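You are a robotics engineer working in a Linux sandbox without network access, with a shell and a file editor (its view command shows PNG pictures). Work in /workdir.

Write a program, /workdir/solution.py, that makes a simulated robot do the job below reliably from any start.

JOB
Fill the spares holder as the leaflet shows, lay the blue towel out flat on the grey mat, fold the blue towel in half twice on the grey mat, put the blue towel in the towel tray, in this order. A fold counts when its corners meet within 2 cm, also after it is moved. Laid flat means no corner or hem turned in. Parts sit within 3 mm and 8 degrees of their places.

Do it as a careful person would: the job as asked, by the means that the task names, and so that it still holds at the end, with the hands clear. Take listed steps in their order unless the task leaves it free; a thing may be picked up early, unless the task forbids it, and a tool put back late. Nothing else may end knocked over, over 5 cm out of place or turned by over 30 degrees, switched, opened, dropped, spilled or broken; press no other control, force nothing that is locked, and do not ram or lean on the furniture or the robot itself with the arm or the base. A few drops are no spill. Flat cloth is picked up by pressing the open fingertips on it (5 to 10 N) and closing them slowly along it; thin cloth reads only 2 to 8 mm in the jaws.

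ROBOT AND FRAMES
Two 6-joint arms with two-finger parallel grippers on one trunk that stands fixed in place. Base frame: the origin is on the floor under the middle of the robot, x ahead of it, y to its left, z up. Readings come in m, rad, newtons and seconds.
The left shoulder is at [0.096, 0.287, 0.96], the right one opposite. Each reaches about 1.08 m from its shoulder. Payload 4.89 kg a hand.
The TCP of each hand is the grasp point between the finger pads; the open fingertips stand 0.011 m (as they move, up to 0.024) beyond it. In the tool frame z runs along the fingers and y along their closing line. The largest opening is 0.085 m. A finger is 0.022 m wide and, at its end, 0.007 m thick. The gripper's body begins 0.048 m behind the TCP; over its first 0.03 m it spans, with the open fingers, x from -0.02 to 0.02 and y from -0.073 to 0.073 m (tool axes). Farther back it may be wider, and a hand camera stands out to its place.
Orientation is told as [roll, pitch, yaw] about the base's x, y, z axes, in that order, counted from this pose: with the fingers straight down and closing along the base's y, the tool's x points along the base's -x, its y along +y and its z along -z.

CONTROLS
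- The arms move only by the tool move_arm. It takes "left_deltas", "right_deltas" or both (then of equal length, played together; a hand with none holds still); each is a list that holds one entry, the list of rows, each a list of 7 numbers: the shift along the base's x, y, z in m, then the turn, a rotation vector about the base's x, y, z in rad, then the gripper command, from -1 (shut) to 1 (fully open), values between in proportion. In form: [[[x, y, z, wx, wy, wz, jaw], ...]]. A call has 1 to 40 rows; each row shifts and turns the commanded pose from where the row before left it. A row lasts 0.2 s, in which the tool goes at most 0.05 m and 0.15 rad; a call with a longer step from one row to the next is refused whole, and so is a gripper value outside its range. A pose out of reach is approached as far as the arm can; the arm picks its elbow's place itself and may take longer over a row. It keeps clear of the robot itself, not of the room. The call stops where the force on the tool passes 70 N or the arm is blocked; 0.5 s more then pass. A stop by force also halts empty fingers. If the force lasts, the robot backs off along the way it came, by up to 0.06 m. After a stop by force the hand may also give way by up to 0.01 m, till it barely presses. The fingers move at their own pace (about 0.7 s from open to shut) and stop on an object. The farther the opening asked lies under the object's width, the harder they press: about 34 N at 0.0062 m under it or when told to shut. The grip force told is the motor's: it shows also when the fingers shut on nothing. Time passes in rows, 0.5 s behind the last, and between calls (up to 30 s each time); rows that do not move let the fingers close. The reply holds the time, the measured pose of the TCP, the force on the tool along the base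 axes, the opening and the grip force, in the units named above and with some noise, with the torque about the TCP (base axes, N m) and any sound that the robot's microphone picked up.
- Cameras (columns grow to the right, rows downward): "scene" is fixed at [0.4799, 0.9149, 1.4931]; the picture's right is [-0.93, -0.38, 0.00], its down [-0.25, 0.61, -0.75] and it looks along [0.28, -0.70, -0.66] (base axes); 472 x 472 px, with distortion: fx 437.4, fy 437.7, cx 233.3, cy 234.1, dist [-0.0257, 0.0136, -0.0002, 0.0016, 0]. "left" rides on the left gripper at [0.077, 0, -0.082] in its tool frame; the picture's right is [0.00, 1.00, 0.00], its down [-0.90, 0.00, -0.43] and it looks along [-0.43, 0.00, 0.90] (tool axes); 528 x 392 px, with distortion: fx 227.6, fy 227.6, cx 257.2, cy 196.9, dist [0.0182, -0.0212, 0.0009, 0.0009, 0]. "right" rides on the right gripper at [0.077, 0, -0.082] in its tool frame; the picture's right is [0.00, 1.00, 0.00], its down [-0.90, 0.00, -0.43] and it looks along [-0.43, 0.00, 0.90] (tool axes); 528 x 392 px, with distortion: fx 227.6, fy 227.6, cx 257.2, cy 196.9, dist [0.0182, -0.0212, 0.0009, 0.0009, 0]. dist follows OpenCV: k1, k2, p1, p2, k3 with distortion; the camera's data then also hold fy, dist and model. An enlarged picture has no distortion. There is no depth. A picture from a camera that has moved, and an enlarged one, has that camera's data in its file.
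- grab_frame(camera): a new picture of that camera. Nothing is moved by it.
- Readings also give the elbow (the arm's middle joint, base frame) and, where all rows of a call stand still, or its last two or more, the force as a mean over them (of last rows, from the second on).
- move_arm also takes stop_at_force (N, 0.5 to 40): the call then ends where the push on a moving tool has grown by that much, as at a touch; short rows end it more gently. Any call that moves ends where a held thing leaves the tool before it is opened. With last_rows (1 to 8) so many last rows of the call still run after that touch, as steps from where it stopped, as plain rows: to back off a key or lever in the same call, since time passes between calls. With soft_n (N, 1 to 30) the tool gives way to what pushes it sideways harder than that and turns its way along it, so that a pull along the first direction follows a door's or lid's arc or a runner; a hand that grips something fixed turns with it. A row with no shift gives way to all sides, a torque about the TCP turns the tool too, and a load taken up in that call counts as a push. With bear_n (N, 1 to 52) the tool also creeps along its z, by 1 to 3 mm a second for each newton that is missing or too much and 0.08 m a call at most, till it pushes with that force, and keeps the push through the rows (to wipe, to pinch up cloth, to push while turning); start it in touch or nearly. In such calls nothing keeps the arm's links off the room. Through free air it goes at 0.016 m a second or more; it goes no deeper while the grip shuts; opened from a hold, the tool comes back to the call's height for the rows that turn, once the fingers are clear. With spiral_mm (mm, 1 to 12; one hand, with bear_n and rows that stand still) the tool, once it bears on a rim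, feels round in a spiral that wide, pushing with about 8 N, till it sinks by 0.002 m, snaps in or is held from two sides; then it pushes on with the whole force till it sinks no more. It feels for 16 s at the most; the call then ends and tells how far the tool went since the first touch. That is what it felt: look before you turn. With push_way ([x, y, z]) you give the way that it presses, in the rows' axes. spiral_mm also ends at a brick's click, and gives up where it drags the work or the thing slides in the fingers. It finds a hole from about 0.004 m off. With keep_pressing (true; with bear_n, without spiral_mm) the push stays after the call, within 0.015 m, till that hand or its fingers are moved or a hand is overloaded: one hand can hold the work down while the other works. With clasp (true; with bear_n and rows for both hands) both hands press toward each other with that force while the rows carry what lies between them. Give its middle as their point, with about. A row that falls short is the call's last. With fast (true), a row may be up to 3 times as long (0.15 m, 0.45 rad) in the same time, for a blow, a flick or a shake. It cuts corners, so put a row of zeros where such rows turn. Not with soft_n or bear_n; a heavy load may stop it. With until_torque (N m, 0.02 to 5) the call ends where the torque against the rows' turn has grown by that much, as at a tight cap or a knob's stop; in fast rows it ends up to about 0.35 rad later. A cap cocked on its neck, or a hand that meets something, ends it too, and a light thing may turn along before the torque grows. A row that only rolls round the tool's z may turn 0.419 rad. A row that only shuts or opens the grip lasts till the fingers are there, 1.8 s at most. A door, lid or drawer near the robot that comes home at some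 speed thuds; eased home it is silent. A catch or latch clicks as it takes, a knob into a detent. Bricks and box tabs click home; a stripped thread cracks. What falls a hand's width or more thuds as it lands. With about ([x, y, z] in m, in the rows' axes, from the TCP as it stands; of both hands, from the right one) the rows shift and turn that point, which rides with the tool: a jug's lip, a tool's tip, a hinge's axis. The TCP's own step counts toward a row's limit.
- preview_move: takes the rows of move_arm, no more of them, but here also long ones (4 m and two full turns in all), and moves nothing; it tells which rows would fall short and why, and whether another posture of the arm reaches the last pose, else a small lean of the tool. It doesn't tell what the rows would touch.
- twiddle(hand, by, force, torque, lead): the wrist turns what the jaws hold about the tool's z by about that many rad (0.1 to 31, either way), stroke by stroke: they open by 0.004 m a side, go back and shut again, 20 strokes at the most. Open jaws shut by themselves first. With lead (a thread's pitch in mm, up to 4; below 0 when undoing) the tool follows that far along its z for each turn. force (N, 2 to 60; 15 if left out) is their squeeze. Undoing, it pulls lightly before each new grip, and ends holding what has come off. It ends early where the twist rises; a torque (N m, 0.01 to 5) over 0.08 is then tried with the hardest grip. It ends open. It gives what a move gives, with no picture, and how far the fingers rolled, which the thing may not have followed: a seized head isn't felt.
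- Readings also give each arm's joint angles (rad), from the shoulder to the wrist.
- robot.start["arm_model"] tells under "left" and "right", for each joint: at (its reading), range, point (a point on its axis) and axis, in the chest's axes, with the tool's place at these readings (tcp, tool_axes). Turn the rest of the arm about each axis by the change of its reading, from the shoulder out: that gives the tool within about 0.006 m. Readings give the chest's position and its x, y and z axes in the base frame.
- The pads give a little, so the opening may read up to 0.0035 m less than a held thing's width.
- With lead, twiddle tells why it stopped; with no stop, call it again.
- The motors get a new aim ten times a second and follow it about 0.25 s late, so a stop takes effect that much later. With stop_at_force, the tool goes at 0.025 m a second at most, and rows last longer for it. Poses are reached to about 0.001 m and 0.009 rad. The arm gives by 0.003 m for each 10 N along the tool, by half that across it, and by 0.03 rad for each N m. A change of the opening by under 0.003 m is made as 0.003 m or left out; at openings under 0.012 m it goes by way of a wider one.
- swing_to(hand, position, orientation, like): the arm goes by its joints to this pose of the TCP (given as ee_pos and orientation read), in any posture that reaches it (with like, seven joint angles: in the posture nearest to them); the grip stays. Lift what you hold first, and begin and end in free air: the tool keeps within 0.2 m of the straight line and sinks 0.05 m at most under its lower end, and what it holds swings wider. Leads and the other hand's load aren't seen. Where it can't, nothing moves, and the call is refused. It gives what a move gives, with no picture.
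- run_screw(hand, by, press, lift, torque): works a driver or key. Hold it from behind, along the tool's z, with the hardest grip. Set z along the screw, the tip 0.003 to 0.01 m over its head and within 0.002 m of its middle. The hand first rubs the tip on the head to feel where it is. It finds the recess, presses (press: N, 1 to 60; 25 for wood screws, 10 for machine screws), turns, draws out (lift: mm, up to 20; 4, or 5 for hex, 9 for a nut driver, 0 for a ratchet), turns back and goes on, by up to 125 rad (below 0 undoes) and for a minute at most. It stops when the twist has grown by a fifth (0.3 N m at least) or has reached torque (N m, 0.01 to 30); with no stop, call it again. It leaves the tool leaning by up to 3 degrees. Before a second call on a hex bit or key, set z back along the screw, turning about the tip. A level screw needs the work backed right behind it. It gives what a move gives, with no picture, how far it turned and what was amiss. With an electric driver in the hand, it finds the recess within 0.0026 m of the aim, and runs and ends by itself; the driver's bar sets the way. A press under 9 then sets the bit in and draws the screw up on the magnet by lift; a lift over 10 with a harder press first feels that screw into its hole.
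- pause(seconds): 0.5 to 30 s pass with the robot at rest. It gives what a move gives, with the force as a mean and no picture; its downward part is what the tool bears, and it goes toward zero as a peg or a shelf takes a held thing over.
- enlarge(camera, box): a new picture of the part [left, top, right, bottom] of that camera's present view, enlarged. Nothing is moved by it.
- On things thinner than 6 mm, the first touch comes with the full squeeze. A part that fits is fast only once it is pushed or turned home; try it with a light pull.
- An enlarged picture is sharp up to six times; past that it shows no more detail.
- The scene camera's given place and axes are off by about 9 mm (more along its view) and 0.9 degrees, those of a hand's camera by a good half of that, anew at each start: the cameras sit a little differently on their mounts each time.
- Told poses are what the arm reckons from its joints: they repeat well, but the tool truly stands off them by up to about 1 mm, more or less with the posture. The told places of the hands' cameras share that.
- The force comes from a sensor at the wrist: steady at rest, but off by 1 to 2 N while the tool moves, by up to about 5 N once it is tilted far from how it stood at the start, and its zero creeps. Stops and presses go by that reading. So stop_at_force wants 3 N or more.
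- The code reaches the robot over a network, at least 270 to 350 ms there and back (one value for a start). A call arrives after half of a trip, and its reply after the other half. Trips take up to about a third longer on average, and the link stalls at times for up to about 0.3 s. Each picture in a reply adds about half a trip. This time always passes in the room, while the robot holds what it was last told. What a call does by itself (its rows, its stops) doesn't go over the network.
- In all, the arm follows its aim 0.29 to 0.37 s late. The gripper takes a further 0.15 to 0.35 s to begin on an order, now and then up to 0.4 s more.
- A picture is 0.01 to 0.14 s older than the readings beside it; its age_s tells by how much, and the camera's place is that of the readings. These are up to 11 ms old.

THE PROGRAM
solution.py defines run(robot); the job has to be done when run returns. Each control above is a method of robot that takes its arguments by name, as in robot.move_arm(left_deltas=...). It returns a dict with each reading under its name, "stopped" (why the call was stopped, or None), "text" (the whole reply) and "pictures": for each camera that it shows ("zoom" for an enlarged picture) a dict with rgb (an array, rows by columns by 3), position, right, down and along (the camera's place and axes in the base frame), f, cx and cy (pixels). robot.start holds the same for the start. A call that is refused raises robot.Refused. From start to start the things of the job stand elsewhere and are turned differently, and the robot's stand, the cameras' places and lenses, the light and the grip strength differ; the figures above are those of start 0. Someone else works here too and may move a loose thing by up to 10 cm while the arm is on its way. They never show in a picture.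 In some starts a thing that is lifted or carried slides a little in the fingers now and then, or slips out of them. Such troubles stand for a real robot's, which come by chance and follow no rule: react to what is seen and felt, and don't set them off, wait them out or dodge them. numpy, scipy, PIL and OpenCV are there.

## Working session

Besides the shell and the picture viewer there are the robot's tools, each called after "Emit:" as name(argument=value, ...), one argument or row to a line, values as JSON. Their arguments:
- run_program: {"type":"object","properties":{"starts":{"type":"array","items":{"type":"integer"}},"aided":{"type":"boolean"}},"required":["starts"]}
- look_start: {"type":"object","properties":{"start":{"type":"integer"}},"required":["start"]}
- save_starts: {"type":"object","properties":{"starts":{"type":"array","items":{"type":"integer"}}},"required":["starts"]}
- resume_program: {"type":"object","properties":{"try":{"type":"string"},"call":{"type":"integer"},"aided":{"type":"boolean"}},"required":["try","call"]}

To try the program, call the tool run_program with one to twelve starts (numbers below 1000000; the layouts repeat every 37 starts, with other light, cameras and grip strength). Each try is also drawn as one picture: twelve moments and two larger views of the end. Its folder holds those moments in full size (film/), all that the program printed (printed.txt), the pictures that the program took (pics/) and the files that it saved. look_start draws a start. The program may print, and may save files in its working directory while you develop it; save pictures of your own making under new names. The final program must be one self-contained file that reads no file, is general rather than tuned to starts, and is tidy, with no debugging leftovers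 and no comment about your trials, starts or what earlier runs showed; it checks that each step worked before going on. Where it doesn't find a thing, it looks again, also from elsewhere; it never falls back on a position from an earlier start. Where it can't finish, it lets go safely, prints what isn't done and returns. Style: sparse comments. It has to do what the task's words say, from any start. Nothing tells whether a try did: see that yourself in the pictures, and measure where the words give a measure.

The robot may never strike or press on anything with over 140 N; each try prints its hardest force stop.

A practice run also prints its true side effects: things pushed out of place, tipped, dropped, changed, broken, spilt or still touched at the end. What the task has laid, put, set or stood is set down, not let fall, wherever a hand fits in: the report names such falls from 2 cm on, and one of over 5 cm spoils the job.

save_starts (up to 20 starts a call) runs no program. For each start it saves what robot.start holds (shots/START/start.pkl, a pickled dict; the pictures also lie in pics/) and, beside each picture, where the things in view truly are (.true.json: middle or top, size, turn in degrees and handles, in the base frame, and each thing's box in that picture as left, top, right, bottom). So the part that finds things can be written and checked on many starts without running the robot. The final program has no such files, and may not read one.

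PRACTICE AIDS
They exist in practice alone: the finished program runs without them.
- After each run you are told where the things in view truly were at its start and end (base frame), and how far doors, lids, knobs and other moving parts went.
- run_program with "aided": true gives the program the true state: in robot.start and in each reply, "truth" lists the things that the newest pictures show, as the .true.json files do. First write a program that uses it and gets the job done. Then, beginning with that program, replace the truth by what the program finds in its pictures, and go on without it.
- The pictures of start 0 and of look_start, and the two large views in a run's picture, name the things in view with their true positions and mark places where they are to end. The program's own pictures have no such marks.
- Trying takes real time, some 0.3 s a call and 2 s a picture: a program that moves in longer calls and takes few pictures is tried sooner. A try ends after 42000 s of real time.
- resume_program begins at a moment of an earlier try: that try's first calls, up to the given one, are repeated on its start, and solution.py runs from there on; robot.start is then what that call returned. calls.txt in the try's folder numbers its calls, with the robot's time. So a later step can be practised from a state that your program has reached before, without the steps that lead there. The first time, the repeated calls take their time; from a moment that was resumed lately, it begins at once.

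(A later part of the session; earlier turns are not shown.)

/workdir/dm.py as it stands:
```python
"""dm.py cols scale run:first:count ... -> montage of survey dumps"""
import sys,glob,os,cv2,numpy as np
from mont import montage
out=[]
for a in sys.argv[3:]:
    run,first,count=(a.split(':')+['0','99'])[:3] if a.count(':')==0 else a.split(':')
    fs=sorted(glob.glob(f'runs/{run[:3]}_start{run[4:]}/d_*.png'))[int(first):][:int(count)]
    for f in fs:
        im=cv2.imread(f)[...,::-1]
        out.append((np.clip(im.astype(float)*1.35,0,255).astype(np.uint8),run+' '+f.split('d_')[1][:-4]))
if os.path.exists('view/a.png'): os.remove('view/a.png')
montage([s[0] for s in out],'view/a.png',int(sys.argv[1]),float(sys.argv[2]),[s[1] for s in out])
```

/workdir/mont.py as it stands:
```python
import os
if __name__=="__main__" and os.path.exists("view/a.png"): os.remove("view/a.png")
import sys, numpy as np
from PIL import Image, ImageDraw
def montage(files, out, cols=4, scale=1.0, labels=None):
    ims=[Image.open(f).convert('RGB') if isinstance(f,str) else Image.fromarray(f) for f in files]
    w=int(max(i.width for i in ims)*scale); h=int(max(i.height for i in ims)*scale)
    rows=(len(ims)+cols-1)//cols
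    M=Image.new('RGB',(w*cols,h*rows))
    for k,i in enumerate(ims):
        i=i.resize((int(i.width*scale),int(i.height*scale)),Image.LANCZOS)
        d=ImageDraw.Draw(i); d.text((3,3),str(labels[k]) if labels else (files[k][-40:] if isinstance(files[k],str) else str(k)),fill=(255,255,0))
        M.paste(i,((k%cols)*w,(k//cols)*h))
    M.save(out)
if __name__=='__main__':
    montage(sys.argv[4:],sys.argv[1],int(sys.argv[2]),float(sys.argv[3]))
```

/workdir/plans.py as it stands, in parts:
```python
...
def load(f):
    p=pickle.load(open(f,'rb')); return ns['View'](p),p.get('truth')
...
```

View /workdir/view/a.png

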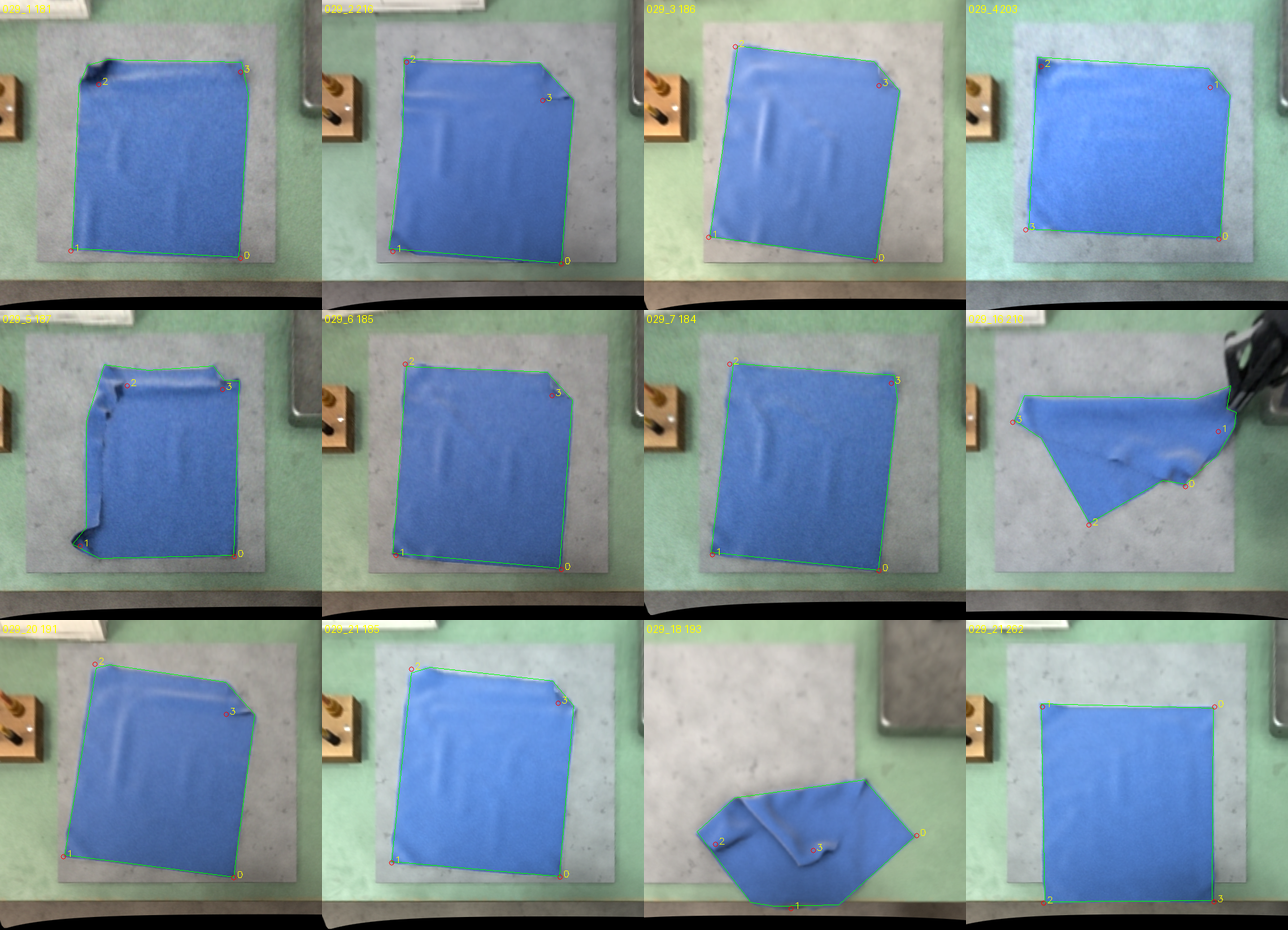

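```bash
cd /workdir; grep -h '^#' runs/029_start18/log.txt | grep -E 'length|grip' | cut -c1-90 | tr '\n' ';' | sed 's/# //g'; python3 dm.py 6 0.46 029_18:0:24; python3 - <<'EOF'
import pickle,numpy as np
st=pickle.load(open('shots/1/start.pkl','rb')); m=st['arm_model']['left']
print()
for k,v in m.items(): print(k,np.round(v,3).tolist())
print(st['arm_model']['right']['range'])
EOF
```

```text
grip 155 0.032 [('right', 0.0023, 0.0)];length 159 0.351;grip 165 0.032 [('left', 0.0032, 0.0)];grip 182 0.042 [('left', 0.0023, 0.04)];grip 200 0.032 [('right', 0.0003, 0.0)];grip 206 0.042 [('right', 0.002, 0.0)];length 209 0.355;grip 215 0.032 [('left', 0.0, 0.0)];grip 221 0.042 [('left', 0.0023, 0.0)];grip 237 0.042 [('left', 0.0029, 0.04)];grip 252 0.032 [('right', 0.002, 0.0)];length 255 0.3542;grip 261 0.032 [('left', 0.0023, 0.14)];grip 276 0.042 [('left', 0.0035, 0.04)];grip 291 0.032 [('right', 0.0023, 0.08)];length 294 0.3474;grip 300 0.032 [('left', 0.002, 0.0)];grip 317 0.042 [('left', 0.0061, 0.15)];grip 333 0.032 [('right', 0.0023, 0.0)];length 337 0.2824;grip 348 0.032 [('right', 0.0, 0.0)];grip 354 0.042 [('right', 0.002, 0.0)];length 358 0.3422;grip 364 0.032 [('left', 0.002, 0.12)];grip 379 0.042 [('left', 0.0032, 0.04)];
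at [-0.194, 0.32, 0.0, 1.534, 1.857, 1.57, -0.194]
range [[-2.967, 2.967], [-1.658, 1.955], [0.0, 0.0], [0.035, 2.862], [-1.152, 4.765], [-2.967, 2.967], [-3.054, 3.054]]
point [[0.06, 0.42, 0.0], [0.087, 0.285, 0.0], [0.087, 0.285, 0.0], [0.193, 0.439, 0.403], [0.562, 0.512, 0.293], [0.586, 0.387, 0.293], [0.685, 0.406, 0.194]]
axis [[0.0, 0.0, -1.0], [-0.193, 0.981, 0.0], [0.0, 0.0, 0.0], [-0.193, 0.981, 0.0], [0.193, -0.981, 0.0], [0.981, 0.193, 0.002], [-0.002, 0.0, 1.0]]Traceback (most recent call last):
  File "<stdin>", line 4, in <module>
    return _wrapfunc(a, 'round', decimals=decimals, out=out)
    return _wrapit(obj, method, *args, **kwds)
    result = getattr(arr, method)(*args, **kwds)
numpy._core._exceptions._UFuncOutputCastingError: Cannot cast ufunc 'multiply' output from dtype('float64') to dtype('bool') with casting rule 'same_kind'
```

View /workdir/view/a.png

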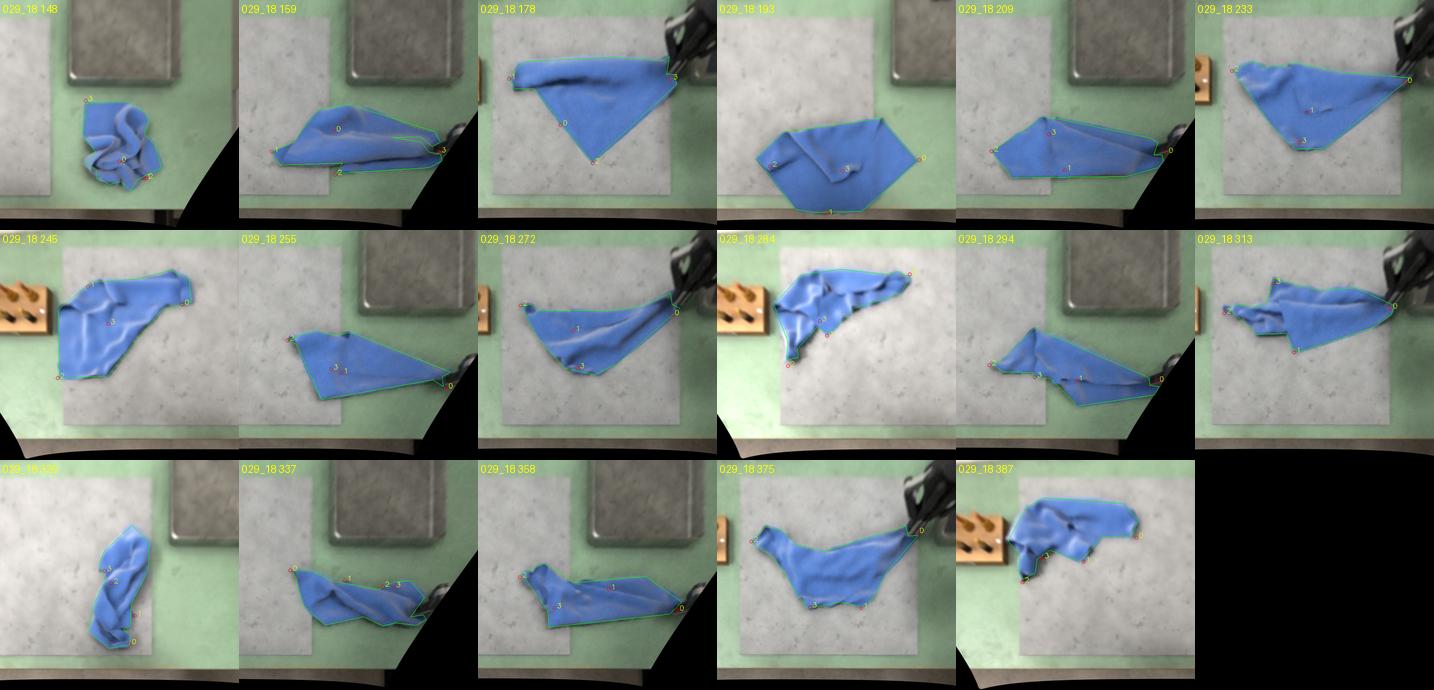

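```bash
cd /workdir; wc -l src/*.py; cat build.sh
```

```text
  295 src/10_core.py
  172 src/20_sight.py
  463 src/30_parts.py
  472 src/40_cloth.py
  107 src/50_fold.py
   45 src/base0.py
   98 src/dev.py
 1652 total
#!/bin/bash
cat src/[1-8]0_*.py src/dev.py "$@" > solution.py; python3 -c "import solution"; date
```

```bash
cd /workdir; cat src/10_core.py
```

```text
import itertools
from collections import namedtuple

import cv2
import numpy as np
from scipy import ndimage
from scipy.optimize import least_squares
from scipy.spatial.transform import Rotation

HANDS = ("left", "right")
SIDE = {"left": 1.0, "right": -1.0}
OTHER = {"left": "right", "right": "left"}
TOOL_DOWN = np.diag([-1.0, 1.0, -1.0])
UP = np.array([0.0, 0.0, 1.0])
FULL_OPEN = 0.085
CAMERA_PLACE = np.array([0.077, 0, -0.082])
CAMERA_AXES = np.array([[0, 1, 0], [-0.903, 0, -0.43], [-0.43, 0, 0.903]])


class Trouble(Exception):
    """A step did not work out."""


def unit(v):
    v = np.asarray(v, float)
    return v / max(np.linalg.norm(v), 1e-9)


def heading(angle):
    return np.array([np.cos(angle), np.sin(angle)])


def bearing(v):
    return float(np.arctan2(v[1], v[0]))


def across(v):
    return np.array([-v[1], v[0]])


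def wrap(angle, period=2 * np.pi):
    return (angle + period / 2) % period - period / 2


def distance(a, b):
    return float(np.linalg.norm(np.subtract(a, b)))


def pose(xy, z, yaw=0.0, lean=(0.0, 0.0)):
    """x, y, z, yaw, and the horizontal way in which the fingers lean (rad)."""
    return np.array([xy[0], xy[1], z, yaw, lean[0], lean[1]], float)


def turn_of(p):
    return Rotation.from_rotvec([p[5], -p[4], 0]) * Rotation.from_rotvec([0, 0, p[3]])


def axes_of(p):
    return turn_of(p).as_matrix() @ TOOL_DOWN


def tip_length(width):
    """How far the fingertips stand beyond the TCP at this opening."""
    return float(np.interp(width, [0, 0.02, 0.043, 0.065, 0.085], [0.024, 0.0236, 0.0215, 0.0175, 0.011]))


def raised(p, dz):
    return p + np.array([0, 0, dz, 0, 0, 0])


def shifted(p, xy, dz=0.0):
    return p + np.array([xy[0], xy[1], dz, 0, 0, 0])


def fingertips(p, width=0.0):
    return p[:3] + axes_of(p)[:, 2] * tip_length(width)


def tip_pose(xy, z, yaw, lean, width):
    """The pose with the fingertips at xy and their lowest edge at z."""
    p = pose(xy, z, yaw, lean)
    axes = axes_of(p)
    p[:3] -= axes[:, 2] * tip_length(width)
    p[2] += abs(axes[2, 0]) * 0.011 + abs(axes[2, 1]) * (width / 2 + 0.007)
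    return p


class Arms:
    """Both arms: straight moves through poses, reach, and pictures."""

    def __init__(self, robot):
        self.robot = robot
        self.reading = robot.start
        self.aim = {h: np.zeros(6) for h in HANDS}
        self.opening = {h: min(robot.start[h + "_gripper_width"], FULL_OPEN) for h in HANDS}
        chest = np.array(robot.start["chest position"])
        self.root = {h: chest + robot.start["arm_model"][h]["point"][0] for h in HANDS}
        self.mount = {h: np.zeros(6) for h in HANDS}
        self.sync()

    def measured(self, hand):
        turn = Rotation.from_euler("xyz", self.reading[hand + "_orientation"])
        fingers = turn.apply([0, 0, -1])
        lean = unit(fingers[:2]) * np.arccos(np.clip(-fingers[2], -1, 1))
        yaw = (Rotation.from_rotvec([lean[1], -lean[0], 0]).inv() * turn).as_rotvec()[2]
        yaw = self.aim[hand][3] + wrap(yaw - self.aim[hand][3])
        return np.array([*self.reading[hand + "_ee_pos"], yaw, *lean])

    def sync(self, hands=HANDS):
        for h in hands:
            self.aim[h] = self.measured(h)

    def width(self, hand):
        return self.reading[hand + "_gripper_width"]

    def force(self, hand):
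        return np.array(self.reading[hand + "_ft_force"], float)

    def wrist(self, hand, p):
        """The wrist's first joint as seen from the arm's root, and the way in which the arm points."""
        fingers = axes_of(p)[:, 2]
        wrist = p[:3] - 0.242 * fingers - self.root[hand]
        offset = np.arcsin(min(1.0, 0.134 / np.hypot(*wrist[:2])))
        out = np.append(heading(bearing(wrist) + SIDE[hand] * offset), 0)
        return wrist - 0.1 * unit(np.cross(fingers, np.cross(UP, out))), out

    def spare_reach(self, hand, p):
        """Metres by which the arm could still stretch in pose p."""
        wrist, out = self.wrist(hand, p)
        return 0.817 - float(np.hypot(wrist @ out, wrist[2]))

    def balls(self, hand, p, width):
        """Rows of x, y, z and radius that cover the hand and the forearm."""
        wrist, out = self.wrist(hand, p)
        aside = SIDE[hand] * np.cross(UP, out)
        stretch = np.hypot(wrist @ out, wrist[2])
        rise = np.arctan2(wrist[2], wrist @ out) + np.arccos(min((stretch ** 2 + 0.027) / (0.85 * stretch), 1))
        elbow = 0.425 * (np.cos(rise) * out + np.sin(rise) * UP)
        arm = [*np.linspace(elbow, wrist + 0.127 * aside, 7), *(wrist + k * aside for k in (-0.02, 0.05, 0.15))]
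        tool = [(0, 0, -back, 0.047) for back in (0.12, 0.16, 0.2, 0.24, 0.27)] + [(*CAMERA_PLACE, 0.035)]
        tool += [(0, side * (width / 2 + y), z, r) for side in (1, -1) for y, z, r in ((0.003, 0.01, 0.014), (0.012, -0.025, 0.02))]
        tool += [(0, side * (0.035 + width / 6), -0.065, 0.027) for side in (1, -1)]
        tool = np.array(tool)
        return np.r_[np.c_[arm + self.root[hand], [0.053] * len(arm)], np.c_[p[:3] + tool[:, :3] @ axes_of(p).T, tool[:, 3]]]

    def clearance(self, poses, widths):
        a, b = (self.balls(h, poses[h], widths[h]) for h in HANDS)
        return float((np.linalg.norm(a[:, None, :3] - b[:, :3], axis=-1) - a[:, 3:] - b[:, 3]).min())

    def outward(self, hand, xy):
        return unit(np.asarray(xy)[:2] - self.root[hand][:2])

    def roll_limit(self, hand, xy, yaw):
        """The yaw next to the wanted one that the wrist can take at xy."""
        ahead = bearing(self.wrist(hand, pose(xy, 1.0))[1])
        return float(np.clip(yaw, ahead - 2.95, ahead + 2.95))

    def tips(self, hand, xy, z, yaw=None, lean=(0.0, 0.0), width=0.0, way=None):
        """The pose with the fingertips at xy and their lowest edge at z, leaning on as the reach needs."""
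        yaw = self.aim[hand][3] if yaw is None else yaw
        way = self.outward(hand, xy) if way is None else way
        for extra in np.arange(0, 1.2, 0.02):
            p = tip_pose(xy, z, yaw, lean + way * extra, width)
            if self.spare_reach(hand, raised(p, 0.015)) > 0.016:
                return p
        raise Trouble(f"the {hand} hand can't reach {np.round(xy, 2)}")

    def above(self, hand, p, dz):
        tips = fingertips(p)
        return self.tips(hand, tips[:2], tips[2] + dz, p[3], p[4:])

    def rows(self, legs):
        """The rows for these legs; refuses those that would bring the arms against each other."""
        rows = {h: [] for h in HANDS if any(h in leg or h + "_width" in leg for leg in legs)}
        aim, opening = dict(self.aim), dict(self.opening)
        least = min(self.clearance(aim, opening) - 0.002, 0.0)
        for leg in legs:
            goal = {h: leg.get(h, aim[h]) for h in HANDS}
            width = {h: leg.get(h + "_width", opening[h]) for h in HANDS}
            count = leg.get("rows", 1)
            for h in rows:
                change = goal[h] - aim[h]
                turn = abs(change[3]) + np.hypot(*change[4:])
                count = max(count, np.linalg.norm(change[:3]) / leg.get("step", 0.048), turn / 0.145)
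            for left in range(int(np.ceil(count - 1e-6)), 0, -1):
                for h in rows:
                    step = (goal[h] - aim[h]) / left
                    turn = (turn_of(aim[h] + step) * turn_of(aim[h]).inv()).as_rotvec()
                    aim[h] = aim[h] + step
                    opening[h] = opening[h] + (width[h] - opening[h]) / left if leg.get("gently") else width[h]
                    rows[h].append([float(v) for v in (*step[:3], *turn, np.clip(2 * opening[h] / FULL_OPEN - 1, -1, 1))])
                if self.clearance(aim, opening) < least:
                    raise Trouble("the hands would get in each other's way")
        self.aim, self.opening = aim, opening
        return rows

    def move(self, *legs, **options):
        """Each leg is a dict of goal poses and widths. Returns why it stopped, or None."""
        rows = self.rows(legs)
        count = len(next(iter(rows.values())))
        for first in range(0, count, 40):
            deltas = {h + "_deltas": [r[first:first + 40]] for h, r in rows.items()}
            try:
                self.reading = self.robot.move_arm(**deltas, **options)
                stopped = self.reading["stopped"]
            except self.robot.Refused as refusal:
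                stopped = f"refused: {refusal}"
            if not stopped and "approached as far as" in self.reading["text"]:
                stopped = "out of reach"
            if stopped:
                self.sync(rows)
                return stopped
        for h in rows:
            free = np.linalg.norm(self.force(h)) < 3.5
            if "bear_n" in options or (free and distance(self.measured(h)[:3], self.aim[h][:3]) > 0.002):
                self.sync([h])
        return None

    def look_at(self, hand, point, half):
        """An enlarged picture that reaches half pixels to each side of the point."""
        p = self.measured(hand)
        local = CAMERA_AXES @ (axes_of(p).T @ (point - p[:3]) - CAMERA_PLACE)
        u, v = local[:2] / local[2] * 228 + [262, 196]
        left, top = np.clip(u - half, 0, 527 - 2 * half), np.clip(v - 0.75 * half, 0, 391 - 1.5 * half)
        return self.look(hand, [left, top, left + 2 * half, top + 1.5 * half])

    def look(self, camera, box=None):
        if box is None:
            picture = self.robot.grab_frame(camera=camera)["pictures"][camera]
        else:
            picture = self.robot.enlarge(camera=camera, box=[int(v) for v in box])["pictures"]["zoom"]
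        return View(picture, self.mount.get(camera))


class View:
    """A picture with its camera; mount is the camera's error in its own axes (shift, turn)."""

    def __init__(self, picture, mount=None):
        self.rgb = np.asarray(picture["rgb"], np.uint8)
        self.told_place = np.array(picture["position"], float)
        told = np.array([picture[k] for k in ("right", "down", "along")], float).T
        self.told_axes = Rotation.from_matrix(told).as_matrix()
        f = picture["f"]
        self.matrix = np.array([[f, 0, picture["cx"]], [0, picture.get("fy", f), picture["cy"]], [0, 0, 1]])
        self.dist = np.array(picture.get("dist", np.zeros(5)), float)
        self.set_mount(np.zeros(6) if mount is None else mount)

    def set_mount(self, mount):
        self.place = self.told_place + self.told_axes @ mount[:3]
        self.axes = self.told_axes @ Rotation.from_rotvec(mount[3:]).as_matrix()

    def project(self, points):
        local = (np.asarray(points, float) - self.place) @ self.axes
        depth = np.maximum(local[..., 2], 1e-3)
        x, y = local[..., 0] / depth, local[..., 1] / depth
        k1, k2, p1, p2, _ = self.dist
        r2 = np.minimum(x * x + y * y, 2.6)
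        gain = 1 + k1 * r2 + k2 * r2 * r2
        u = x * gain + 2 * p1 * x * y + p2 * (r2 + 2 * x * x)
        v = y * gain + 2 * p2 * x * y + p1 * (r2 + 2 * y * y)
        return np.stack([u, v], -1) * self.matrix[[0, 1], [0, 1]] + self.matrix[:2, 2]

    def rays(self, pixels):
        pixels = np.asarray(pixels, float)
        flat = cv2.undistortPoints(pixels.reshape(-1, 1, 2), self.matrix, self.dist).reshape(-1, 2)
        return (np.c_[flat, np.ones(len(flat))] @ self.axes.T).reshape(*pixels.shape[:-1], 3)

    def on_level(self, pixels, z):
        rays = self.rays(pixels)
        return (self.place + rays * ((z - self.place[2]) / rays[..., 2:]))[..., :2]

    def plan(self, grid, z, image=None):
        """The picture as seen from straight above at height z."""
        pixels = self.project(grid.points(z)).astype(np.float32)
        return cv2.remap(self.rgb if image is None else image, pixels, None, cv2.INTER_LINEAR)


class Grid:
    """A map of the table: rows run toward the robot, columns to its right."""

    def __init__(self, middle, half, cell):
        self.cell = cell
        self.origin = np.asarray(middle, float)[:2] + half
        self.shape = tuple(int(n) for n in np.round(2 * np.broadcast_to(half, 2) / cell) + 1)

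    def points(self, z):
        rows, columns = np.indices(self.shape)
        xy = self.place(np.stack([columns, rows], -1))
        return np.dstack([xy, np.full(self.shape, z)])

    def place(self, pixels):
        return self.origin - np.asarray(pixels, float)[..., ::-1] * self.cell

    def pixel(self, xy):
        return ((self.origin - np.asarray(xy, float)[..., :2]) / self.cell)[..., ::-1]
```

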